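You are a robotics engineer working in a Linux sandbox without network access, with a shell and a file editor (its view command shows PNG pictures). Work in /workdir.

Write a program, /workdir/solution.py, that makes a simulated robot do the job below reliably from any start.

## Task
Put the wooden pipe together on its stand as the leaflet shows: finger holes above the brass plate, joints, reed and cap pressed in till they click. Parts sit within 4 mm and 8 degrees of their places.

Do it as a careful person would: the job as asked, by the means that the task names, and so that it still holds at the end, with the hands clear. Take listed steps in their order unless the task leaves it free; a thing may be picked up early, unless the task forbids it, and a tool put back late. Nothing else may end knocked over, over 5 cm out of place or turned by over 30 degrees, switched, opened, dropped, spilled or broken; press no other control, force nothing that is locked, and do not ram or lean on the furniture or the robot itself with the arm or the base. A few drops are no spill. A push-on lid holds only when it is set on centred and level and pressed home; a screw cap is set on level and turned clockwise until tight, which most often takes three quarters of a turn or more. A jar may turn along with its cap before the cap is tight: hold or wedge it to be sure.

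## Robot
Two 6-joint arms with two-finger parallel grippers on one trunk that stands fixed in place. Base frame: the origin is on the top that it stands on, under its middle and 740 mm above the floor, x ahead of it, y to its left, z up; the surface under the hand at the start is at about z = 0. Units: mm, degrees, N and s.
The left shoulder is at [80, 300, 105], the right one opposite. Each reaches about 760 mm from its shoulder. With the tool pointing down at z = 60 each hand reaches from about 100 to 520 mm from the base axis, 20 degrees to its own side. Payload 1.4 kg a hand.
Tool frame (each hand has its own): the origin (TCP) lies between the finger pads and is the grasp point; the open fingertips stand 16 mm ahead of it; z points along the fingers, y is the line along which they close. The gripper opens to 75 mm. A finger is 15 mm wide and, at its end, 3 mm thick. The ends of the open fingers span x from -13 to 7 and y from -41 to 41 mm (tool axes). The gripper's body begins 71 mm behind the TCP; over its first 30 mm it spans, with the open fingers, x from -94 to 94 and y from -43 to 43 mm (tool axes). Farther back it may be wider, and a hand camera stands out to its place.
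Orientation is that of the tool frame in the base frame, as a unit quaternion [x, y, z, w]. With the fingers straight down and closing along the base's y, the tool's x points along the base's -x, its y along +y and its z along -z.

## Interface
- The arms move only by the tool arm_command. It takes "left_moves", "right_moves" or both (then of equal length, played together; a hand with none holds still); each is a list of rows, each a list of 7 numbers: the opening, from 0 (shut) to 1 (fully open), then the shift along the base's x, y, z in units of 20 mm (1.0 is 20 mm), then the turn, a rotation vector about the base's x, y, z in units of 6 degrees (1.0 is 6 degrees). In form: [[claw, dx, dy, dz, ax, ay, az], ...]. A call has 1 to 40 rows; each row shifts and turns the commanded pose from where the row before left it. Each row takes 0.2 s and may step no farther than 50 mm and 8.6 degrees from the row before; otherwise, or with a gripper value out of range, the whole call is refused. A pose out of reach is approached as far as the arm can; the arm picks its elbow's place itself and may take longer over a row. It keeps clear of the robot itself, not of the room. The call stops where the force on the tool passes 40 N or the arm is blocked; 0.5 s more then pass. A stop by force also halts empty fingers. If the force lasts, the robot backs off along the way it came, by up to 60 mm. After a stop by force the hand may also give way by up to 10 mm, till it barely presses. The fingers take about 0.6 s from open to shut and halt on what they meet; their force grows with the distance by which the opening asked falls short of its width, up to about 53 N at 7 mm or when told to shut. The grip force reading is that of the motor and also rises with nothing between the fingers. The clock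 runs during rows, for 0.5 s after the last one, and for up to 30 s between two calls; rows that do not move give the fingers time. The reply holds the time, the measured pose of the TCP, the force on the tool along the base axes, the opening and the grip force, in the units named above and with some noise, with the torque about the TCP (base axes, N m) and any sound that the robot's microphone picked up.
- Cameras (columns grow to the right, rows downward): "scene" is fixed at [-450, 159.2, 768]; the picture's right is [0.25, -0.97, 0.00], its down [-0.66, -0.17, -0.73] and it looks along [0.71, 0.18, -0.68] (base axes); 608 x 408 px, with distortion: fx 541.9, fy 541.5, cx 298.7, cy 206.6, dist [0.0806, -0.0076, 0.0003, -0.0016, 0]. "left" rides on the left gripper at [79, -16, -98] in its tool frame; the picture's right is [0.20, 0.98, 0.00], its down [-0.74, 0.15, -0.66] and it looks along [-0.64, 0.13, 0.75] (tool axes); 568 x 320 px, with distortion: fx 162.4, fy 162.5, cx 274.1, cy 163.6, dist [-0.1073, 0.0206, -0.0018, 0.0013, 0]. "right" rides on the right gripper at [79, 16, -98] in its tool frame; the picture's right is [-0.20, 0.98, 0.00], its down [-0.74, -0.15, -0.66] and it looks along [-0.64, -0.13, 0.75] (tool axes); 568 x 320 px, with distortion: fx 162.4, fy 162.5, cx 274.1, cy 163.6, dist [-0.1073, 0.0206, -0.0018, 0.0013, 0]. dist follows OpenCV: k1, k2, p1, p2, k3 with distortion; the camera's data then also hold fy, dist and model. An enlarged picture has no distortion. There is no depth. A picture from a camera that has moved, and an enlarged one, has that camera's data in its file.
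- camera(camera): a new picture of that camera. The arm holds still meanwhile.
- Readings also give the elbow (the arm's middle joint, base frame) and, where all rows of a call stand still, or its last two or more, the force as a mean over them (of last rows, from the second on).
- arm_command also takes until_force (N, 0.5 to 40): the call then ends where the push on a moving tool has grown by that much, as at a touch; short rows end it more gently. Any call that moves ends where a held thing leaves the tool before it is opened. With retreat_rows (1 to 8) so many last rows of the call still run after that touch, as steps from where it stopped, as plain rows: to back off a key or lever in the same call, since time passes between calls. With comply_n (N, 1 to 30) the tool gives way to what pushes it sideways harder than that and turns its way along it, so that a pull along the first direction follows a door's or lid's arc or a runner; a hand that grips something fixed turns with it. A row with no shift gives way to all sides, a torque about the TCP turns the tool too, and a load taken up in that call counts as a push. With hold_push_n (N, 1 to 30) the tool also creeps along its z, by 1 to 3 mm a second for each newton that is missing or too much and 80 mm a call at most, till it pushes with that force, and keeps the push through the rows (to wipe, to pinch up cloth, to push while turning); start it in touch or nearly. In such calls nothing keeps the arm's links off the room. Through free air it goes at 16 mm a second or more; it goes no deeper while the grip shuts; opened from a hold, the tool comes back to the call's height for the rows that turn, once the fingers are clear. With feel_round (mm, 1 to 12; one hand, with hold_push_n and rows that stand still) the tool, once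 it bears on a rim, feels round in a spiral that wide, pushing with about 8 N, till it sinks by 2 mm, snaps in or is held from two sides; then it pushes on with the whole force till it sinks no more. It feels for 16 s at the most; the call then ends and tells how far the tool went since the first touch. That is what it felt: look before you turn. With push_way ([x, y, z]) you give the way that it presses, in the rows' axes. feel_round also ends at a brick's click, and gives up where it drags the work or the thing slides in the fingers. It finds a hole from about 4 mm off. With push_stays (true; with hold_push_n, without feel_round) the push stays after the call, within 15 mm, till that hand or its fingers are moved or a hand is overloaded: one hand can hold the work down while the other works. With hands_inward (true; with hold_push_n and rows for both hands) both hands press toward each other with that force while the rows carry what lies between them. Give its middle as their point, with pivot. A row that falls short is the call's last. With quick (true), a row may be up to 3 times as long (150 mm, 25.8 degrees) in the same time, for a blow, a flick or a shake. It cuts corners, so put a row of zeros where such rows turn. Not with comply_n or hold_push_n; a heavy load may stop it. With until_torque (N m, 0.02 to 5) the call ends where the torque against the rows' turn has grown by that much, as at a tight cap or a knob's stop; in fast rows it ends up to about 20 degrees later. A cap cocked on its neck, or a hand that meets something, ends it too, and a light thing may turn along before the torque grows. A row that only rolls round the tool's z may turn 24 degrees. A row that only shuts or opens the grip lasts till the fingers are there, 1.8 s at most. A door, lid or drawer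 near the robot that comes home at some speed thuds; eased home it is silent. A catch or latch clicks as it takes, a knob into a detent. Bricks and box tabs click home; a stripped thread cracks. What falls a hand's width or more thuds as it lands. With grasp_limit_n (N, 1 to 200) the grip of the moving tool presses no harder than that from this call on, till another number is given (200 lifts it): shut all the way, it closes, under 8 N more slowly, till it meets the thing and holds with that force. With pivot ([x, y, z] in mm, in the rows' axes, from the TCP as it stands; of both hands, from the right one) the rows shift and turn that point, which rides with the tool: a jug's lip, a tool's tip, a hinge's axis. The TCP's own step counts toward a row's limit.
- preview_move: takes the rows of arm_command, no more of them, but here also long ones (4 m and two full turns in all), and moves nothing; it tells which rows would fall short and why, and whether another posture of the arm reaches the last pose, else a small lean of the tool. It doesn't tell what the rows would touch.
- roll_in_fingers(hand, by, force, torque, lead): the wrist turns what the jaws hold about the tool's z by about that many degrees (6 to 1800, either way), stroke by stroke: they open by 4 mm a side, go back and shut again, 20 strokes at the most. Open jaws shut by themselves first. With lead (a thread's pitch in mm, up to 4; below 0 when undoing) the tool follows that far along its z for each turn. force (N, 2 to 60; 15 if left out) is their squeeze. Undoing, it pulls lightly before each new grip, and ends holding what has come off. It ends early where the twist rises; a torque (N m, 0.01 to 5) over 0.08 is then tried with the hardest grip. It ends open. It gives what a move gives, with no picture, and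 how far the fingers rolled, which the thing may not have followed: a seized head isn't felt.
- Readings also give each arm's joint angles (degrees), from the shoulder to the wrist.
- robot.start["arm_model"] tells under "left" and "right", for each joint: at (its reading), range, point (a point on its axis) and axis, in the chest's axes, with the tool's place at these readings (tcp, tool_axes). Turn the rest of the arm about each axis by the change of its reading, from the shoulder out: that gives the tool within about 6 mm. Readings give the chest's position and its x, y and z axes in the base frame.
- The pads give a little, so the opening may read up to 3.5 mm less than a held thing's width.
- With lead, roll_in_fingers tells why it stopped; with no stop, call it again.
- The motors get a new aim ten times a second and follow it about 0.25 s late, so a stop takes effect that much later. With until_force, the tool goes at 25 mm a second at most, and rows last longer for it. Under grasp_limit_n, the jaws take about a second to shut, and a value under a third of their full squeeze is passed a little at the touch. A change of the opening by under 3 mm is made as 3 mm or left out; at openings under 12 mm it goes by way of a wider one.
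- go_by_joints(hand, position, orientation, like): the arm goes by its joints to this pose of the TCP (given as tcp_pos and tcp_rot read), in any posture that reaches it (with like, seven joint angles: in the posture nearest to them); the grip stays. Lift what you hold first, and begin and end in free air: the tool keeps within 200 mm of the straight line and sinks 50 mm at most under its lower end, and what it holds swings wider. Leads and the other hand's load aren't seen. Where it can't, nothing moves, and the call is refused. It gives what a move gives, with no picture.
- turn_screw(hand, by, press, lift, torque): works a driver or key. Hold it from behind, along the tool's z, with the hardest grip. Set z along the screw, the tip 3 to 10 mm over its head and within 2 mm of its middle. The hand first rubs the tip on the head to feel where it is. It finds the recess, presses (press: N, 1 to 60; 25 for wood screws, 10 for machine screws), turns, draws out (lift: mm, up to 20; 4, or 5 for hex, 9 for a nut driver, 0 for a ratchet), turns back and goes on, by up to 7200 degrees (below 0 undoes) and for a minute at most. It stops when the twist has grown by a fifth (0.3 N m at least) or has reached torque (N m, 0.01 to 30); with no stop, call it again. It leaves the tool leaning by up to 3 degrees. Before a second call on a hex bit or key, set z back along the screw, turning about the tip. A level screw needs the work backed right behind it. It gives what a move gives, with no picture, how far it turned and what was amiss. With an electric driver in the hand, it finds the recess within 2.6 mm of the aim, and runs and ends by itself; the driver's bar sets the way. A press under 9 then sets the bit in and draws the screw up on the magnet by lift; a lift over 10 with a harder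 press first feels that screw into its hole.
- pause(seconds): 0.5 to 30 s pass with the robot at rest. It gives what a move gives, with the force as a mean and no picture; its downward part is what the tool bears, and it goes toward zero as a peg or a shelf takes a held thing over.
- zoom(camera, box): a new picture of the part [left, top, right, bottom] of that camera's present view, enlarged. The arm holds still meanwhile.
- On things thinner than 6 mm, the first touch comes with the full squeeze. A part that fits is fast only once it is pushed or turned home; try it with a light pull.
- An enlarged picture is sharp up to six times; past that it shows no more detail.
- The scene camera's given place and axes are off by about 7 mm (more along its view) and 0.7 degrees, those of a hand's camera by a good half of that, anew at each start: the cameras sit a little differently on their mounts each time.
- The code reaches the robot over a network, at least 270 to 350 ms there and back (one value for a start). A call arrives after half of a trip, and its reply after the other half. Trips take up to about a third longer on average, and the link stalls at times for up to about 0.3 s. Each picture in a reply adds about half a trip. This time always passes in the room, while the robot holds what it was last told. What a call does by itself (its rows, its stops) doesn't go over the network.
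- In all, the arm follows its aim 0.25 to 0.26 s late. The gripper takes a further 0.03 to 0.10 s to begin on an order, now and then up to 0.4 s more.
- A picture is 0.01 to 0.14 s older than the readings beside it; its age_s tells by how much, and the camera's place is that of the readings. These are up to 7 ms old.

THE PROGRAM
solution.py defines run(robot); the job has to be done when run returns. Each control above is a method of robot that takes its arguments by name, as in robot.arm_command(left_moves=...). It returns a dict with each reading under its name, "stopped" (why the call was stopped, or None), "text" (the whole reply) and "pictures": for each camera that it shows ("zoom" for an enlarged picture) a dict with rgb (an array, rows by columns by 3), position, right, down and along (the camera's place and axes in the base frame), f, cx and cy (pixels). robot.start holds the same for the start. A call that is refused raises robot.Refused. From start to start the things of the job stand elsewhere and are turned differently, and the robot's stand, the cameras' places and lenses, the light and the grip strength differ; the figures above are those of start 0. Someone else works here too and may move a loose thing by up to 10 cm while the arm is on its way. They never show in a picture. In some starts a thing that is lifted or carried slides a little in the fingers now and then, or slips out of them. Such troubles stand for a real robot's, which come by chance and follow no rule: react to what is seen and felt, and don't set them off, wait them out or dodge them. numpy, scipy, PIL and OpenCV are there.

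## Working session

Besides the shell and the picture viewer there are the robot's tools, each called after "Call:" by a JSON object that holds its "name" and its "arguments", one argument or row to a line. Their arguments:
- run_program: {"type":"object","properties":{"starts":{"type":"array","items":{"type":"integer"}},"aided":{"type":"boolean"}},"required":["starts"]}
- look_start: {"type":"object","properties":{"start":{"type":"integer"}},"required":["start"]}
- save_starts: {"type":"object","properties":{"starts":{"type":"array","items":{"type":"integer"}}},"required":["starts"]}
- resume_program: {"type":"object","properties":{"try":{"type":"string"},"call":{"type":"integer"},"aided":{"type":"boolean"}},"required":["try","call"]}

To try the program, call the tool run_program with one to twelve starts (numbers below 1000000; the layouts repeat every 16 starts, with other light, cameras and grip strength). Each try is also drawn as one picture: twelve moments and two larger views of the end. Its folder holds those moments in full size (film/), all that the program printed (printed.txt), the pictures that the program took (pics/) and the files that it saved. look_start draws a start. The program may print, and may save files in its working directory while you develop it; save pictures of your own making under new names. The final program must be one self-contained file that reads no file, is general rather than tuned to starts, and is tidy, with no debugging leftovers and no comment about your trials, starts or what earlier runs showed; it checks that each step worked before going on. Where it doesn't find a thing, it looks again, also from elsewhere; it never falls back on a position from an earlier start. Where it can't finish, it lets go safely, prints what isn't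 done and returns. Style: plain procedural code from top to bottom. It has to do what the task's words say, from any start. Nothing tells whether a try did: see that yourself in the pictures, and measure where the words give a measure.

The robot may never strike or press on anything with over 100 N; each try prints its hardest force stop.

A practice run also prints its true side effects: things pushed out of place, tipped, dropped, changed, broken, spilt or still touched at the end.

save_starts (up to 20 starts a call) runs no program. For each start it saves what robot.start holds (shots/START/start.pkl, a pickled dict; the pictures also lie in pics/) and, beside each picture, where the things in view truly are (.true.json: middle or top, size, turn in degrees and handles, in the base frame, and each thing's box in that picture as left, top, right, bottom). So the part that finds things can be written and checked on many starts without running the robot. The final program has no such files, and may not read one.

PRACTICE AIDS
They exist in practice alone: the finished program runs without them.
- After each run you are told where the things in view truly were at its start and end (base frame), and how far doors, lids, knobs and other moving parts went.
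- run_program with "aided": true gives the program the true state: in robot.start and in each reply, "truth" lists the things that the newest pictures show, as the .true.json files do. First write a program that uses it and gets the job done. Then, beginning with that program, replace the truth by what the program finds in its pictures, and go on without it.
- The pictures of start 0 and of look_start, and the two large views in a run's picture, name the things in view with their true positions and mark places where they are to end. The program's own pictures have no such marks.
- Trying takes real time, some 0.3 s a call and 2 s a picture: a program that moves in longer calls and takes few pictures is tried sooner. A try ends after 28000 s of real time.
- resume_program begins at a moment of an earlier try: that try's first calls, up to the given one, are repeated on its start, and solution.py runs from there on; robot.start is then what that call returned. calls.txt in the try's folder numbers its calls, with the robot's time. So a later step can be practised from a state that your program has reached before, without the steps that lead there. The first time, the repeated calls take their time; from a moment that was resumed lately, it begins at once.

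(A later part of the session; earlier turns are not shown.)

```bash
cd /workdir && wc -l src/*.py && cat src/a_head.py src/b_shapes.py src/c_arm.py
```

```text
  102 src/a_head.py
  156 src/b_shapes.py
  128 src/c_arm.py
   88 src/d_outline.py
  150 src/e_picture.py
   84 src/f_estimate.py
  101 src/g_find.py
  107 src/h_paths.py
  130 src/i_moves.py
  166 src/j_look.py
  129 src/k_close.py
  147 src/l_grasp.py
  359 src/m_fit.py
   76 src/z_run.py
 1923 total
"""Put the wooden pipe together on its stand.

The things are found by their colours and outlines. Every outline that is seen
also refines a model of how the arm and the cameras differ from their readings,
and all moves are planned in that corrected frame (z = 0 is the table).
Units: mm, degrees, N. Poses are 4 x 4 matrices; most helpers take stacks of them.
"""
from types import SimpleNamespace

import cv2
import numpy as np
from scipy.sparse.csgraph import dijkstra
from scipy.spatial import ConvexHull
from scipy.spatial.transform import Rotation

X, Y, Z = 0, 1, 2
UP = np.array([0.0, 0.0, 1.0])


# ---------------------------------------------------------------- geometry

def unit(v):
    return v / np.maximum(np.linalg.norm(v, axis=-1, keepdims=True), 1e-9)


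def flip(matrix):
    return np.swapaxes(matrix, -1, -2)


def wrap(angle, period=360):
    return (angle + period / 2) % period - period / 2


def bearing(v):
    return np.degrees(np.arctan2(v[..., 1], v[..., 0]))


def pose(rotation, place):
    place = np.asarray(place, float)
    out = np.zeros(np.broadcast_shapes(rotation.shape[:-2], place.shape[:-1]) + (4, 4))
    out[..., :3, :3], out[..., :3, 3], out[..., 3, 3] = rotation, place, 1
    return out


def shift(x, y, z):
    return pose(np.eye(3), np.stack(np.broadcast_arrays(x, y, z), -1))


def turn(axis, angle):
    c, s = np.cos(np.radians(angle)), np.sin(np.radians(angle))
    i, j = (axis + 1) % 3, (axis + 2) % 3
    out = np.zeros(np.shape(angle) + (4, 4)) + np.eye(4)
    out[..., i, i], out[..., i, j], out[..., j, i], out[..., j, j] = c, -s, s, c
    return out


def inverse(T):
    back = flip(T[..., :3, :3])
    return pose(back, -(back @ T[..., :3, 3:])[..., 0])


def carry(T, points):
    """Points of the frame T in its parent frame."""
    return np.asarray(points, float) @ flip(T[..., :3, :3]) + T[..., None, :3, 3]


def moved(T, twist):
    """T shifted by twist[:3] and turned about its own origin by twist[3:]."""
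    twist = np.asarray(twist, float)
    spin = Rotation.from_rotvec(twist[..., 3:], degrees=True).as_matrix()
    return pose(spin @ T[..., :3, :3], T[..., :3, 3] + twist[..., :3])


def gap(T, start):
    """The twist that moves start to T."""
    spin = Rotation.from_matrix(T[..., :3, :3] @ flip(start[..., :3, :3])).as_rotvec(degrees=True)
    return np.concatenate([T[..., :3, 3] - start[..., :3, 3], spin], -1)


def lever(offset):
    """Maps a twist about a point to the same twist about that point plus offset."""
    out = np.zeros(offset.shape[:-1] + (6, 6)) + np.eye(6)
    out[..., :3, 3:] = np.radians(flip(np.cross(np.eye(3), offset[..., None, :])))
    return out


def axes_of(T):
    """Maps a twist in the axes of T to its parent's axes."""
    out = np.zeros(T.shape[:-2] + (6, 6))
    out[..., :3, :3] = out[..., 3:, 3:] = T[..., :3, :3]
    return out


def grid(*values):
    return [a.ravel() for a in np.meshgrid(*values, indexing="ij")]


def ring(radius, height, count=12):
    angle = np.arange(count) * 2 * np.pi / count
    return np.c_[radius * np.cos(angle), radius * np.sin(angle), np.full(count, height)]


# ---------------------------------------------------------------- the things

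def lathe(*profile):
    """A turned solid, from its (radius, height) profile, walked anticlockwise."""
    profile = np.array(profile, float)
    walls = ConvexHull(np.r_[profile, profile * [-1, 1]]).equations
    return {"profile": profile, "walls": walls[walls[:, 0] > -1e-6]}


def block(corners):
    """A convex solid. A ridge holds its two ends and the planes that meet in it."""
    hull = ConvexHull(np.array(corners, float))
    planes = hull.equations
    ridges = [np.r_[hull.points[np.delete(face, k)].ravel(), planes[i], planes[j]]
              for i, face in enumerate(hull.simplices) for k, j in enumerate(hull.neighbors[i])
              if j > i and planes[i, :3] @ planes[j, :3] < 0.9999]
    return {"planes": np.unique(planes.round(6), axis=0), "ridges": np.array(ridges)}


def mirrored(*corners):
    return [(i * x, j * y, z) for x, y, z in corners for i in (1, -1) for j in (1, -1)]


def slab(x, y, height, bevel):
    levels = [(bevel, bevel, 0), (0, bevel, bevel), (bevel, 0, bevel)]
    levels += [(u, v, height - h) for u, v, h in levels]
    return block(mirrored(*[(x - u, y - v, h) for u, v, h in levels]))


def mark(*corners):
    """The border of a patch on a top face."""
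    return {"border": np.array(corners + corners[:1], float)}


def stem(low, high, count=5):
    return np.linspace([0, 0, low], [0, 0, high], count)


def patch(xs, ys, zs):
    return np.column_stack(grid(xs, ys, zs))


def lying(middle, height, tilt=90):
    return shift(0, 0, height) @ turn(Y, tilt) @ shift(0, 0, -middle)


def frame_of(x, y, z):
    return np.array([(x * i, y * j, z) for i in (-1, -0.5, 0, 0.5, 1) for j in (-1, -0.5, 0, 0.5, 1)
                     if max(abs(i), abs(j)) == 1])


def shape(solids, paint, halo, rests):
    """paint: points that show a colour from any side; halo: points just outside;
    rests: the ways it can stand or lie over the origin."""
    corners = np.concatenate([
        np.concatenate([ring(r, h, 6) for r, h in solid["profile"] if r > 0]) if "profile" in solid
        else np.linspace(solid["ridges"][:, :3], solid["ridges"][:, 3:6], 5).reshape(-1, 3)
        for solid in solids if "border" not in solid])
    middle = (corners.min(0) + corners.max(0)) / 2
    return SimpleNamespace(solids=solids, paint=paint, halo=halo, rests=rests, corners=corners, middle=middle,
                           size=np.linalg.norm(corners - middle, axis=1).max(), height=corners[:, 2].max(),
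                           turned=all("profile" in solid for solid in solids))


def sleeve(radius, *heights):
    return np.concatenate([ring(radius, h, 6) for h in heights])


def on_board(us, vs, out=0):
    """Points of the leaflet's sloping board, across it and up it."""
    return carry(shift(0, -94.5, 0) @ turn(X, 60), patch(us, vs, out))


# Mean and spread of brightness, redness and yellowness, against the table's.
COLOURS = {
    "table": ((-0.1, 0, 0), (0.3, 0.04, 0.045)), "white": ((0.28, -0.14, -0.18), (0.25, 0.05, 0.06)),
    "stone": ((0, -0.16, -0.25), (0.25, 0.05, 0.06)), "brass": ((-0.4, 0.09, 0.62), (0.55, 0.13, 0.27)),
    "cherry": ((-0.05, 0.12, 0.15), (0.25, 0.05, 0.06)), "boxwood": ((-0.05, 0.02, 0.29), (0.45, 0.08, 0.13)),
    "steel": ((-0.2, -0.11, -0.13), (0.55, 0.06, 0.08)), "red": ((-0.6, 0.8, 0.1), (0.5, 0.3, 0.2)),
    "green": ((-1.1, -0.45, 0.22), (0.5, 0.25, 0.15)), "cane": ((0.15, -0.05, 0.05), (0.3, 0.05, 0.07)),
    "black": ((-1.2, -0.1, -0.17), (0.45, 0.07, 0.1))}
STANDING = np.eye(4)
SHAPES = {
    "leaflet": shape(
        [block(np.r_[on_board([-211, 211], [0, 299]), on_board([-211, 211], [3, 299], -1.5)])],
        [("white", on_board([-195, -120, -40, 40, 120, 195], [12, 130, 255]))],
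        np.r_[patch([-180, -90, 0, 90, 180], [-116], 0), on_board([-232, 232], [15, 50])], [STANDING]),
    "stand": shape(
        [slab(60, 60, 22, 1.9), lathe((0, 22), (8.2, 22), (8.2, 67), (6.2, 69), (0, 69)),
         mark((-35, -57, 22.5), (35, -57, 22.5), (35, -44, 22.5), (-35, -44, 22.5))],
        [("stone", np.r_[patch([-48, 48], [-48, 0, 48], 22), patch([-24, 24], [-24, 24, 48], 22)]),
         ("brass", patch([-22, 0, 22], [-50.5], 22))],
        frame_of(76, 76, 11), [STANDING]),
    "rack": shape(
        [slab(85, 28, 24, 1)],
        [("cherry", patch([-78, -32, 32, 78], [-18, 0, 18], 24))],
        np.r_[frame_of(100, 45, 12), patch([-98, 98], [-12, 12], 24)], [STANDING]),
    "bell": shape(
        [lathe((0, 0), (35.1, 0), (35.1, 2.3), (29.1, 8.9), (22.8, 15.4), (17.4, 26.1), (16.5, 36.3), (16.5, 45.7),
               (16.7, 52), (13.2, 52), (13.2, 64), (10.3, 64), (10.3, 40), (0, 40))],
        [("boxwood", np.r_[ring(22, 8, 6), stem(15, 40, 3)])], np.r_[ring(45, 4), ring(27, 45, 6)],
        [STANDING, lying(32, 23.1, 109.5)]),
    "wide ferrule": shape(
        [lathe((14.15, 0), (17, 0), (17, 11.8), (14.15, 11.8))],
        [("steel", np.r_[ring(15.5, 11, 8), ring(15.5, 5, 8)])], ring(25, 6), [STANDING]),
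    "thick joint": shape(
        [lathe((0, 0), (6.25, 0), (8.7, 2.9), (8.7, 17.4), (16, 17.4), (16, 20.8), (14.4, 26.4), (12.95, 86.5),
               (13.55, 95), (10.55, 95), (10.55, 107), (8.2, 107), (8.2, 80), (0, 80))],
        [("boxwood", stem(30, 98, 7)), ("red", stem(7, 9, 1))], sleeve(22, 20, 55, 90),
        [lying(53.5, 15, 91), STANDING]),
    "narrow ferrule": shape(
        [lathe((11.6, 0), (14.5, 0), (14.5, 11.8), (11.6, 11.8))],
        [("brass", np.r_[ring(13, 11, 8), ring(13, 5, 8)])], ring(22, 6), [STANDING]),
    "slim joint": shape(
        [lathe((0, 0), (4.5, 0), (6.7, 2.9), (6.7, 17.4), (13.5, 17.4), (13.5, 20.8), (12.2, 25.8), (11, 86.3),
               (11.7, 95), (8, 95), (8, 107), (4, 107), (4, 90), (0, 90))],
        [("boxwood", stem(30, 98, 7))], sleeve(20, 40, 65, 90), [shift(0, 0, 7), lying(53.5, 12.7, 91)]),
    "reed": shape(
        [lathe((0, 0), (2.6, 0), (2.6, 13), (4.75, 13), (4.75, 22.2), (3.2, 26), (0, 26)),
         block(mirrored((3.8, 0, 26), (0, 2.8, 26), (5.6, 0, 33.8), (0, 1.6, 33.8), (5.9, 0, 43), (0, 0.6, 43)))],
        [("green", stem(17, 21, 2)), ("cane", stem(34, 38, 1))], sleeve(13, 20, 36),
        [shift(0, 0, 11), lying(21.5, 4.8) @ turn(Z, 90)]),
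    "cap": shape(
        [lathe((0, 45), (8.4, 45), (8.4, 1.1), (9.3, 0), (12.05, 0), (11.9, 47.5), (8.55, 53), (0, 53))],
        [("black", stem(8, 45))], np.r_[sleeve(20, 10, 43), stem(-14, 67, 2)], [lying(26.5, 12), STANDING]),
}
RACKED = ("slim joint", "reed")
# Turns after which a thing has nearly the same outline.
TWINS = {"stand": turn(Z, np.arange(0, 360, 90)), "reed": turn(Z, np.arange(0, 180, 30)),
         "cap": np.array([STANDING, shift(0, 0, 53) @ turn(X, 180)])}
# Radius and height of each finger hole. They face a joint's -y, as the plate does the stand's.
HOLES = {"thick joint": [(13.85, 40), (13.35, 60), (12.85, 79)],
         "slim joint": [(11.4, 34), (11.1, 50), (10.8, 66), (10.5, 81)]}


def step(on, seat, entry, clicks):
    """A part goes on another: it meets it at the height entry and is home at seat."""
    return SimpleNamespace(on=on, seat=seat, entry=entry, clicks=clicks)


def hold(width, heights, pinch=(-2, 5), squeeze=60, lowest=0):
    """The fingers take a thing at one of the heights, where it has that width, with their point pinch (x, z).
    Where their tips would get under the height lowest, they take it a little higher."""
    return SimpleNamespace(width=width, heights=heights, pinch=pinch, squeeze=squeeze, lowest=lowest)


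STEPS = {
    "bell": step("stand", 24, 69, False), "wide ferrule": step("bell", 52, 64, False),
    "thick joint": step("bell", 46.6, 64, True), "narrow ferrule": step("thick joint", 95, 107, False),
    "slim joint": step("thick joint", 89.6, 107, True), "reed": step("slim joint", 94, 107, True),
    "cap": step("slim joint", 95, 137, True)}
HOLDS = {
    "stand": hold(16.4, [54]), "bell": hold(33, [42]), "wide ferrule": hold(34, [8], (1, 11.5), 30, 2.5),
    "thick joint": hold(27, [42, 56, 70, 82]), "narrow ferrule": hold(29, [8], (1, 11.5), 30, 2.5),
    "slim joint": hold(23, [42, 58, 74], (-2, 7)), "reed": hold(9.5, [21], (1, 12.5), 30, 16.5),
    "cap": hold(24, [24, 34], (-2, 8))}
# ---------------------------------------------------------------- the arm

# Joints: yaw, shoulder, elbow, wrist pitch, wrist swing, roll.
LINKS = [((0, 0, 0), Z), ((20, 0, 0), Y), ((0, 0, 264), Y), ((-60, 0, 245), Y), ((-0.7, 0, 73.7), X), ((0, 0, 0), Z)]
HAND = (44.5, 0, 166.6)
LOW = np.array([-148, -88, 2, -88, -88, -118])
HIGH = np.array([148, 118, 175, 88, 88, 118])
# Degrees per N m by which a joint trails its aim, and by which it bends unseen by the readings.
GIVE = np.array([0.19, 0.19, 0.155, 5.2, 5.2, 5.2])
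FLEX = np.array([0.05, 0.05, 0.105, 0.22, 0.5, 0.5])

# What is calibrated, with what to expect of it: joint offsets (6), shoulder gain and
# sag of three joints (4), then twists of the arm's base, the hand camera and the scene camera.
ERRORS, ERROR_SPREAD = np.array([
    (0, 0.7), (0.3, 0.6), (-0.9, 0.9), (0, 3), (0, 2), (0, 2.6), (0.45, 0.25), (0.18, 0.1), (0.17, 0.12), (0.58, 0.15),
    (0, 10), (0, 4), (-2.5, 3.5), (-0.2, 0.35), (-0.75, 0.4), (0, 0.05),
    *[(0, 3.5)] * 3, *[(0, 0.35)] * 3, *[(0, 7)] * 3, *[(0, 0.6)] * 3]).T
BENDS, BASE, MOUNT, SCENE = slice(0, 10), slice(10, 16), slice(16, 22), slice(22, 28)


def frames(joints, base):
    """The frames of the six links and of the tool."""
    out = [base]
    for j, (offset, axis) in enumerate(LINKS):
        out.append(out[-1] @ shift(*offset) @ turn(axis, joints[..., j]))
    return np.stack(out[1:] + [out[-1] @ shift(*HAND)], -3)


def solve_joints(tool, base):
    """Joint angles that give a tool pose; nan where it is too far away."""
    wrist = inverse(base) @ tool @ inverse(shift(*HAND))
    yaw = bearing(wrist[..., :3, 3])
    wrist = shift(-20, 0, 0) @ turn(Z, -yaw) @ wrist
    pitch = np.degrees(np.arctan2(wrist[..., 0, 2], wrist[..., 2, 2])) % 360
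    swing = -np.degrees(np.arcsin(np.clip(wrist[..., 1, 2], -1, 1)))
    roll = bearing((turn(X, -swing) @ turn(Y, -pitch) @ wrist)[..., 0])
    reach = wrist[..., :3, 3] - turn(Y, pitch)[..., :3, :3] @ LINKS[4][0]
    upper, fore = LINKS[2][0][2], np.hypot(60, 245)
    cosine = ((reach ** 2).sum(-1) - upper ** 2 - fore ** 2) / (2 * upper * fore)
    bend = np.arccos(np.where(np.abs(cosine) < 1, cosine, np.nan))
    shoulder = np.degrees(np.arctan2(reach[..., 0], reach[..., 2])
                          - np.arctan2(fore * np.sin(bend), upper + fore * np.cos(bend)))
    elbow = np.degrees(bend + np.arctan2(60, 245))
    return np.stack([yaw, shoulder, elbow, pitch - shoulder - elbow, swing, roll], -1)


def leeway(joints):
    """Degrees to the nearest joint limit."""
    return np.nan_to_num(np.minimum(joints - LOW, HIGH - joints).min(-1), nan=-99)


def wrist_radius(joints):
    """The wrist's distance from the arm's upright axis. Near that axis the readings are poor."""
    return np.linalg.norm(frames(joints, np.eye(4))[..., 4, :2, 3], axis=-1)


def joint_twists(chain, point):
    """How a degree of each joint moves the hand about a point (one column for each joint)."""
    axes = np.stack([chain[..., j, :3, axis] for j, (_, axis) in enumerate(LINKS)], -2)
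    arms = point[..., None, :] - chain[..., :6, :3, 3]
    return flip(np.concatenate([np.radians(np.cross(axes, arms)), axes], -1))


def bend_terms(joints):
    """Maps the calibration's first ten values to the error of each joint."""
    chain = frames(joints, np.eye(4))
    elbow, wrist, swing = (chain[..., j, :3, 3] for j in (2, 3, 4))
    weights = [(1.0, (elbow + wrist) / 2), (0.45, (wrist + swing) / 2), (0.9, swing + 50 * chain[..., 5, :3, 2])]
    terms = np.zeros(joints.shape + (10,)) + np.eye(6, 10)
    terms[..., 1, 6] = np.radians(joints[..., 1] + 10)
    for k, j in enumerate((2, 3, 4)):
        moment = sum(np.cross(at - chain[..., j, :3, 3], -mass * UP) for mass, at in weights[k:])
        terms[..., j, 7 + k] = (moment * chain[..., j, :3, LINKS[j][1]]).sum(-1) / 100
    return terms


def true_frames(w, joints):
    return frames(joints + bend_terms(joints) @ w.errors[BENDS], moved(w.base, w.errors[BASE]))


def true_tool(w, joints):
    return true_frames(w, joints)[..., -1, :, :]


def joints_for(w, tool):
    """The joint readings at which the tool truly has this pose."""
    true = joints = solve_joints(tool, moved(w.base, w.errors[BASE]))
    for _ in range(2):
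        joints = true - bend_terms(joints) @ w.errors[BENDS]
    return joints


def aim(azimuth, tilt):
    """The tool leaning from straight down toward an azimuth, with the fingers closing level."""
    return turn(Z, azimuth) @ turn(Y, 180 - tilt)


def beads(start, end, count):
    return np.linspace(start, end, count)


# The robot as balls (x, y, z, radius): one finger when shut, the gripper, and the links.
FINGER = np.concatenate([beads((7 - r, r, z, r), (x + r, r, z, r), count) for x, z, r, count in (
    (-9, 13.5, 2.5, 3), (-12, 8, 3, 3), (-17, 1, 4, 3), (-23, -8, 5.5, 3), (-33, -19, 7.5, 3),
    (-46, -32, 10.5, 3), (-66, -45, 14, 3), (-96, -62, 18, 4))])
GRIPPER = np.r_[
    np.c_[patch([-80, -46, -12], [-24, 24], -90), np.full(6, 22)],
    beads((-44.5, 0, -110, 34), (-44.5, 0, -170, 38), 3), beads((0, 0, -120, 8), (60, 0, -108, 8), 5)]
FOREARM = np.r_[beads((0, 0, 0, 48), (-60, 0, 60, 40), 2), beads((-60, 0, 105, 32), (-60, 0, 245, 38), 4)]
UPPER_ARM = beads((0, 0, 0, 45), (0, 0, 220, 38), 6)
WRIST = np.array([(0, 0, 35, 38), (0, 0, 74, 42), (-35, 0, 74, 40)])


def placed(T, balls):
    centres = carry(T, balls[:, :3])
    return np.concatenate([centres, np.broadcast_to(balls[:, 3:], centres.shape[:-1] + (1,))], -1)


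def finger_balls(opening):
    finger = FINGER + [0, opening / 2, 0, 0]
    return np.r_[finger, finger * [1, -1, 1, 1]]


def body_balls(w, chain):
    """Gripper, camera, wrist, forearm and upper arm."""
    gripper = np.r_[GRIPPER, [[*w.mount[:3, 3] + [6, 0, -7], 21]]]
    parts = ((6, gripper), (3, WRIST), (2, FOREARM), (1, UPPER_ARM))
    return np.concatenate([placed(chain[..., j, :, :], balls) for j, balls in parts], -2)
```

```bash
cd /workdir && cat src/h_paths.py src/i_moves.py
```

```text
# ---------------------------------------------------------------- keeping clear

MAST = [lathe((0, 0), (50, 0), (50, 110), (0, 110)),
        block(np.r_[ring(28, 100), ring(150, 700) - [105, 0, 0]])]
PEDESTAL = [lathe((0, -105), (45, -105), (45, 40), (0, 40)), block(mirrored((40, 105, -105), (40, 105, -47)))]
EASEL = [block(np.r_[on_board([-212, 212], [0, 300], 2), patch([-212, 212], [100], [0, 262])]),
         block(patch([-2000, 2000], [130, 900], [-50, 1500]))]  # and the wall behind it
TIPS = np.tile(FINGER[:, 2] > -12, 2)


def room(solids, T, balls):
    """The gap between each ball and the nearest of these solids."""
    at = (balls[..., :3] - T[:3, 3]) @ T[:3, :3]
    gaps = [np.full(at.shape[:-1], np.inf)]
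    for solid in solids:
        if "walls" in solid:
            side = np.stack([np.hypot(at[..., 0], at[..., 1]), at[..., 2]], -1)
            gaps.append((side @ solid["walls"][:, :2].T + solid["walls"][:, 2]).max(-1))
        elif "planes" in solid:
            gaps.append((at @ solid["planes"][:, :3].T + solid["planes"][:, 3]).max(-1))
    return np.min(gaps, 0) - balls[..., 3]


def room_about(w, balls, but=()):
    """The gap between each ball and the things on the table, the mast and the other arm."""
    gaps = room([*MAST, w.idle_box], shift(*w.errors[BASE][:3]), balls)
    standing = {name: place_of(w, name) for name in w.things if not spot_of(w, name).held}
    for name, T in {**w.lost, **standing}.items():
        form = SHAPES[name]
        if name == "leaflet":
            gaps = np.minimum(gaps, room(EASEL, T, balls))
        elif name not in but:
            near = np.linalg.norm(balls[..., :3] - carry(T, [form.middle])[0], axis=-1) < form.size + balls[..., 3] + 40
            gaps[near] = np.minimum(gaps[near], room(form.solids, T, balls[near]))
    return gaps


def room_from_arm(chain, balls):
    """The gap between each ball and the arm's own pedestal and upper arm."""
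    at = (balls[..., :3] - chain[:, 1, None, :3, 3]) @ chain[:, 1, :3, :3]
    at[..., 2] -= np.clip(at[..., 2], 0, 240)
    return np.minimum(room(PEDESTAL, shift(*chain[0, 0, :3, 3]), balls), np.linalg.norm(at, axis=-1) - 42 - balls[..., 3])


def clearance(w, joints, opening):
    """For a row of postures, the room of the fingertips and of all the rest."""
    chain, read = true_frames(w, joints), frames(joints, w.base)
    parts = [finger_balls(opening)]
    for name in w.things:
        if spot_of(w, name).held:
            corners = carry(spot_of(w, name).pose, SHAPES[name].corners)
            parts.append(np.c_[corners, np.ones(len(corners))])
    balls = np.concatenate([placed(chain[:, -1], np.concatenate(parts)), body_balls(w, chain)], 1)
    gaps = room_about(w, balls)
    upper, hand = len(UPPER_ARM), len(UPPER_ARM) + len(FOREARM)
    gaps[:, :-upper] = np.minimum(gaps[:, :-upper], balls[:, :-upper, 2] - balls[:, :-upper, 3] - w.floor)
    own = np.minimum(room_from_arm(chain, balls[:, :-hand]).min(1) + 8,
                     2 * room_from_arm(read, placed(read[:, -1], np.r_[parts[0], GRIPPER])).min(1))
    tips = np.r_[TIPS, np.zeros(gaps.shape[1] - len(TIPS), bool)]
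    return gaps[:, tips].min(1), np.min([gaps[:, ~tips].min(1), own, wrist_radius(joints) / 3 - 8], 0)


def route(w, goal, margin):
    """Postures from the present one to goal that keep clear, by a lazily checked road map; or None."""
    ends = np.array([w.joints, goal])
    weights = np.array([1, 1, 0.8, 0.5, 0.4, 0.25])
    tight = np.minimum(*clearance(w, ends, w.opening)) - 1

    def free(joints):
        away = np.linalg.norm((joints[:, None] - ends) * weights, axis=2)
        return np.minimum(*clearance(w, joints, w.opening)) > np.minimum(margin, (tight + margin / 10 * away).min(1))

    def free_line(a, b):
        return free(np.linspace(a, b, int(np.linalg.norm((b - a) * weights) / 1.5) + 3)[1:-1]).all()

    if free_line(*ends):
        return list(ends)
    share = np.clip(w.random.uniform(-0.4, 1.4, (400, 1)), 0, 1)
    tools = true_tool(w, ends[0] + share * (ends[1] - ends[0]))
    lifts = w.random.normal([0, 0, 90, 0, 0, 0], [50, 50, 60, 10, 10, 10], (400, 6)) * w.random.uniform(0.3, 1.2, (400, 1))
    lifted = joints_for(w, moved(tools, lifts))
    tucked = (ends[0] + share * (ends[1] - ends[0])) * [1, 0.3, 0.3, 0.3, 0.5, 1] + [0, -20, 55, 30, 0, 0]
    nodes = np.r_[lifted, tucked + w.random.normal(0, 15, (400, 6))]
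    nodes = w.random.permutation(nodes[leeway(nodes) > 2])
    nodes = np.r_[ends, nodes[free(nodes)][:150]]
    costs = np.linalg.norm((nodes[:, None] - nodes) * weights, axis=2) ** 1.5 + 25
    checked = set()
    for _ in range(400):
        came_from = dijkstra(costs, indices=0, return_predecessors=True)[1]
        if came_from[1] < 0:
            break
        path = [1]
        while path[0]:
            path.insert(0, came_from[path[0]])
        for a, b in zip(path, path[1:]):
            if (a, b) not in checked and not free_line(nodes[a], nodes[b]):
                costs[a, b] = costs[b, a] = 0
                break
            checked.add((a, b))
        else:
            kept = [0]
            while kept[-1] < len(path) - 1:
                i = kept[-1]
                kept.append(next(j for j in range(len(path) - 1, i, -1)
                                 if j == i + 1 or free_line(nodes[path[i]], nodes[path[j]])))
            return [nodes[path[i]] for i in kept]
    return None
# ---------------------------------------------------------------- moving

MOST_LEAD = np.array([9, 9, 9, 2.5, 2.5, 2.5])  # how far the aim may lie off to make up for friction


def tool_read(reply, hand):
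    return pose(Rotation.from_quat(reply[hand + "_tcp_rot"]).as_matrix(), reply[hand + "_tcp_pos"])


def take_reading(w, reply):
    w.read = tool_read(reply, w.hand)
    w.joints = solve_joints(w.read, w.base)
    w.opening, w.force = reply[w.hand + "_width"], np.array(reply[w.hand + "_ft_force"])
    if any(sound in reply["text"].partition("heard")[2] for sound in ("snap", "click")):
        w.clicked.add(w.part)
    for line in reply["text"].split("\n"):  #DEV
        if line and not line.startswith(("left", "right", "chest", "t:", "stops so")): dbg('TEXT', line[:200])  #DEV


def as_read(w, joints):
    return frames(joints, w.base)[..., -1, :, :]


def lag(w):
    return np.clip(gap(w.aimed, w.read), -MOST_LEAD, MOST_LEAD)


def strain(w, aimed):
    """How far an aim lies from the tool. Past 1 the robot drops it between two calls."""
    return (np.linalg.norm(gap(aimed, w.read).reshape(2, 3), axis=1) / [100, 25]).max()


def rows_for(w, aims, stride):
    """Rows that lead the commanded pose through these poses."""
    rows = []
    for before, after in zip([w.aimed, *aims], aims):
        step = gap(after, before)
        count = int(max(np.linalg.norm(step[:3]) / stride, np.linalg.norm(step[3:]) / 8)) + 1
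        rows += [[w.claw, *(step[:3] / 20 / count).tolist(), *(step[3:] / 6 / count).tolist()]] * count
    return rows


def command(w, postures, stride=45, lead=np.zeros(6), **options):
    """Moves through joint postures; false if the arm was stopped or fell short."""
    if not np.isfinite(postures).all():
        return False
    aims = moved(as_read(w, np.array(postures)), lead)
    rows, w.aimed = rows_for(w, aims, stride), aims[-1]
    for first in range(0, len(rows), 40):
        reply = w.robot.arm_command(**{w.hand + "_moves": rows[first:first + 40]}, **options)
        take_reading(w, reply)
        if reply["stopped"] or "out of reach" in reply["text"]:
            break
    else:
        if strain(w, w.aimed) < 0.98:
            return True
    w.aimed = w.read
    return False


def in_reach(w, postures):
    """Whether the robot, which keeps clear of itself, would follow these postures."""
    rows = rows_for(w, as_read(w, np.array(postures)), 45)
    return "fall short" not in w.robot.preview_move(**{w.hand + "_moves": rows[:40]})["text"]


def set_fingers(w, opening, **options):
    w.claw = float(np.clip(opening / 75, 0, 1))
    command(w, [w.joints] * 2, lead=gap(w.aimed, as_read(w, w.joints)), **options)


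def travel(w, goal):
    """Goes to a posture by a clear way; false if there is none or the arm does not get there."""
    if leeway(goal) < 0:
        return False
    for margin in w.margin * np.array([1, 0.7, 0.4]):
        path = route(w, goal, margin)
        if path is None:
            continue
        postures = []
        for a, b in zip(path, path[1:]):
            tools = as_read(w, np.linspace(a, b, 9))
            steps = gap(tools[1:], tools[:-1]).reshape(8, 2, 3)
            count = int(np.linalg.norm(steps, axis=2).max(0) @ [8 / 40, 8 / 14] * (w.margin / margin) ** 0.5) + 2
            share = np.linspace(0, 1, count + 1)[1:, None]
            postures += list(a + (b - a) * (share + share * share * (3 - 2 * share)) / 2)
        if in_reach(w, postures):
            done = command(w, postures)
            if wrist_radius(np.array(path)).min() < 80:  # the hand creeps on after passing near the arm's axis
                take_reading(w, w.robot.pause(seconds=2))
            if done and strain(w, w.aimed) < 0.3:
                return True
            break
    if strain(w, w.aimed) >= 0.3:
        w.aimed = w.read
    w.refused.append(goal)
    return False


def straight(w, tool, stride=8, **options):
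    """Moves the tool straight to a true pose."""
    start = true_tool(w, w.joints)
    step = gap(tool, start)
    count = int(max(np.linalg.norm(step[:3]) / stride, np.linalg.norm(step[3:]) / 4)) + 1
    postures = joints_for(w, moved(start, np.linspace(0, 1, count + 1)[1:, None] * step))
    return leeway(postures).min() > -1 and command(w, postures, lead=0.8 * lag(w), **options)


def home_in(w, tool, tolerance=0.7, tries=4):
    """Takes out what friction leaves between the tool and its goal."""
    goal = joints_for(w, tool)
    wish = as_read(w, goal)
    for _ in range(tries):
        if np.linalg.norm(gap(wish, w.read)[:3]) < tolerance:
            break
        command(w, [goal], lead=np.clip(gap(w.aimed, wish) + 0.7 * gap(wish, w.read), -MOST_LEAD, MOST_LEAD))


def reach(w, tool, stride=8, tolerance=0.7):
    """Goes straight and exactly to a tool pose; false if it does not get there."""
    done = straight(w, tool, stride)
    if done:
        home_in(w, tool, tolerance)
    return done and np.linalg.norm(gap(tool, true_tool(w, w.joints))[:3]) < 5


def torques(w, joints):
    """N m at each joint for a newton that the tool pushes down."""
    chain = frames(joints, w.base)
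    return -np.degrees(joint_twists(chain, chain[..., -1, :3, 3])[..., Z, :]) / 1000
```

```bash
cd /workdir && cat src/l_grasp.py
```

```text
# ---------------------------------------------------------------- grasping

AZIMUTHS = np.arange(0, 360, 10)
BACK, SPARE = 45, 16  # the fingers come from so far back, so much wider than the part


def grasps(name, spins):
    """Tool poses in a part's frame: a row for each direction round it, a column for each style."""
    tilt, height, roll = grid(np.arange(0, 121, 7.5), HOLDS[name].heights, [0, 180])
    x, z = HOLDS[name].pinch
    styles = shift(0, 0, height) @ aim(0, tilt) @ turn(Z, roll) @ shift(-x, 0, -z)
    tips = placed(styles, FINGER[FINGER[:, 2] > -12])
    lift = np.clip(HOLDS[name].lowest - (tips[..., 2] - tips[..., 3]).min(1), 0, 4.5)
    return turn(Z, np.asarray(spins)[:, None]) @ shift(0, 0, lift) @ styles


def ease(w, name, T, grips, rise, any_side=False):
    """How well the hand can come, take a part at T and rise, for each grasp; -inf where it can't."""
    trial = SimpleNamespace(**{**vars(w), "things": dict(w.things), "spots": list(w.spots)})
    note(trial, name, T, ON_PIPE)
    tools = T @ grips
    joints = joints_for(w, np.array([tools, tools @ shift(0, 0, -BACK), shift(0, 0, rise) @ tools]))
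    play = leeway(joints).min(0)
    reached, out = play > 3, np.full(play.shape, -np.inf)
    if reached.any():
        joints = joints[:, reached]
        gaps = clearance(trial, joints.reshape(-1, 6), HOLDS[name].width + SPARE)
        tips, rest = np.reshape(gaps, (2, 3, -1)).min(1)
        cost = 2 * np.exp(-play[reached] / 10) + np.exp(-tips / 2) + 3 * np.exp(-rest / 6) + np.abs(joints[0, :, 4]) / 150
        for posture in w.refused:
            cost += 2 * np.exp(-np.linalg.norm(joints - posture, axis=2).min(0) / 25)
        least = np.clip(rest[tips > -0.5].max(initial=-99) - 2, -5, 3)  # less room will do where there is no more
        out[reached] = np.where((tips > -0.5) & (rest > least), -cost, -np.inf)
    if name == "reed" and not any_side:  # fingers that come steeply down have to close across its flat side
        askew = 1 - np.abs(grips[..., 1, 1])
        out -= np.where((grips[..., 2, 0] < 0.7) & (askew > 0.16), np.inf, askew)
    return out


def strength(w, tools):
    """Merit of tool poses for pressing down: the joints give little, and their aims stay in range."""
    joints = joints_for(w, tools)
    give = GIVE * torques(w, joints)
    merit = sum(0.4 * (leeway(joints + force * give) > 0) for force in range(16, 41, 4)) - 2.8
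    return merit - np.nan_to_num(np.abs(give).sum(-1))


def spins_for(T):
    """From where a part can be taken: all round if it stands, else from above."""
    return AZIMUTHS if abs(T[2, 2]) > 0.7 else [bearing(-T[2, :3])]


def holding(w, name):
    return -5 < w.opening - HOLDS[name].width < 3


def take(w, name, grip):
    """Closes the fingers on a part, after a last look; false if it has moved or is not between them."""
    before = place_of(w, name)
    set_fingers(w, HOLDS[name].width + SPARE)
    if not travel(w, joints_for(w, before @ grip @ shift(0, 0, -BACK))) or not check(w, [name]):
        return False
    tool = place_of(w, name) @ grip
    if np.abs(gap(tool, before @ grip)).max() > 8:
        return False
    if straight(w, tool @ shift(0, 0, -BACK + 12)) and reach(w, tool):
        set_fingers(w, 0, grasp_limit_n=HOLDS[name].squeeze)
        dbg('gripped', w.opening, gap(true_tool(w, w.joints), tool))  #DEV
        if holding(w, name):
            held = inverse(true_tool(w, w.joints)) @ place_of(w, name)
            note(w, name, shift(0, -carry(held, [UP * HOLDS[name].heights[0]])[0, 1], 0) @ held, IN_HAND, held=True)
            w.handled.add(name)
            return True
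    w.refused.append(joints_for(w, tool))
    back_off(w, name)
    return False


def back_off(w, name):
    set_fingers(w, HOLDS[name].width + SPARE)
    straight(w, true_tool(w, w.joints) @ shift(0, 0, -BACK), 6)


def yaw_of(T):
    return bearing(T[..., :3, 0])


def wished_yaw(w, name):
    """The thick joint has to face as the stand does, and what it carries as it does."""
    return yaw_of(place_of(w, "thick joint" if name in RACKED else "stand"))


def facing_error(w, name, yaw):
    """How far a part with that yaw has yet to turn."""
    return wrap(wished_yaw(w, name) - yaw, 180 if name == "reed" else 360)


def place_for(w, name, height, yaw=0):
    """The part upright at a height over the foot of what it goes on."""
    under = place_of(w, STEPS[name].on)
    top = carry(under, [UP * SHAPES[STEPS[name].on].height])[0]
    return shift(*top[:2], under[2, 3] + height) @ turn(Z, yaw)


def room_for(w, name, places):
    corners = SHAPES[name].corners
    return room_about(w, placed(places, np.c_[corners, np.zeros(len(corners))]), [name]).min(-1)


def free_places(w, name, T):
    """The part resting as at T, at clear places between those where things have stood."""
    form, count = SHAPES[name], 400
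    corners = w.table[w.random.integers(len(w.table), size=(count, 3))]
    x, y = (w.random.dirichlet([1, 1, 1], count)[..., None] * corners).sum(1).T
    T = shift(*-carry(T, [form.middle])[0, :2], -carry(T, form.corners)[:, 2].min()) @ T
    places = shift(x, y, 0) @ turn(Z, w.random.uniform(0, 360, count)) @ T
    return places[room_for(w, name, places) > 30]


def plan_carry(w, name):
    """The best grasp, and either the yaw that the part gets on the pipe or a better place to take it from."""
    T, rule = place_of(w, name), STEPS[name]
    spins = spins_for(T)
    grips = grasps(name, spins)
    taking = ease(w, name, T, grips, 40)
    seated = place_for(w, name, rule.seat, wished_yaw(w, name))
    putting = ease(w, name, seated, grasps(name, AZIMUTHS), rule.entry - rule.seat + 20)
    putting -= 0.4 * np.abs(grips[0, :, 2, 2] + 0.85) + 0.5 * (grips[0, :, 2, 0] > 0.1)
    if rule.clicks and name not in HOLES:
        putting += strength(w, seated @ grasps(name, AZIMUTHS))
    yaws = wished_yaw(w, name) + AZIMUTHS - np.array(spins)[:, None]
    merit = taking[:, None] + putting
    if name in w.faced:
        errors = np.abs(facing_error(w, name, yaws))[..., None]
        merit -= np.sqrt(errors) / 20 + 0.6 * (errors > 1) * (name in RACKED)
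    i, j, k = np.unravel_index(merit.argmax(), merit.shape)
    dbg('plan', name, merit.max(), 'pick', taking[i, k], 'put', putting[j, k], 'spin', spins[i], 'az', AZIMUTHS[j], 'tilt', np.degrees(np.arccos(-grips[0, k, 2, 2])), 'roll', k % 2 * 180, 'h', HOLDS[name].heights[k // 2 % len(HOLDS[name].heights)], 'feasible', np.isfinite(taking).sum(), np.isfinite(putting).sum())  #DEV
    if np.isfinite(merit.max()):
        return SimpleNamespace(grip=grips[i, k], yaw=yaws[i, j], relay=None)
    best, plan = -np.inf, None
    for place in free_places(w, name, T)[:60 if len(spins) == 1 else 8]:
        there = ease(w, name, place, grips, 40)
        merit = taking + there + (there + putting.max(0)).max()
        if merit.max() > best:
            best, plan = merit.max(), SimpleNamespace(grip=grips.reshape(-1, 4, 4)[merit.argmax()], relay=place)
    dbg('relay', best, plan and plan.relay)  #DEV
    return plan
```

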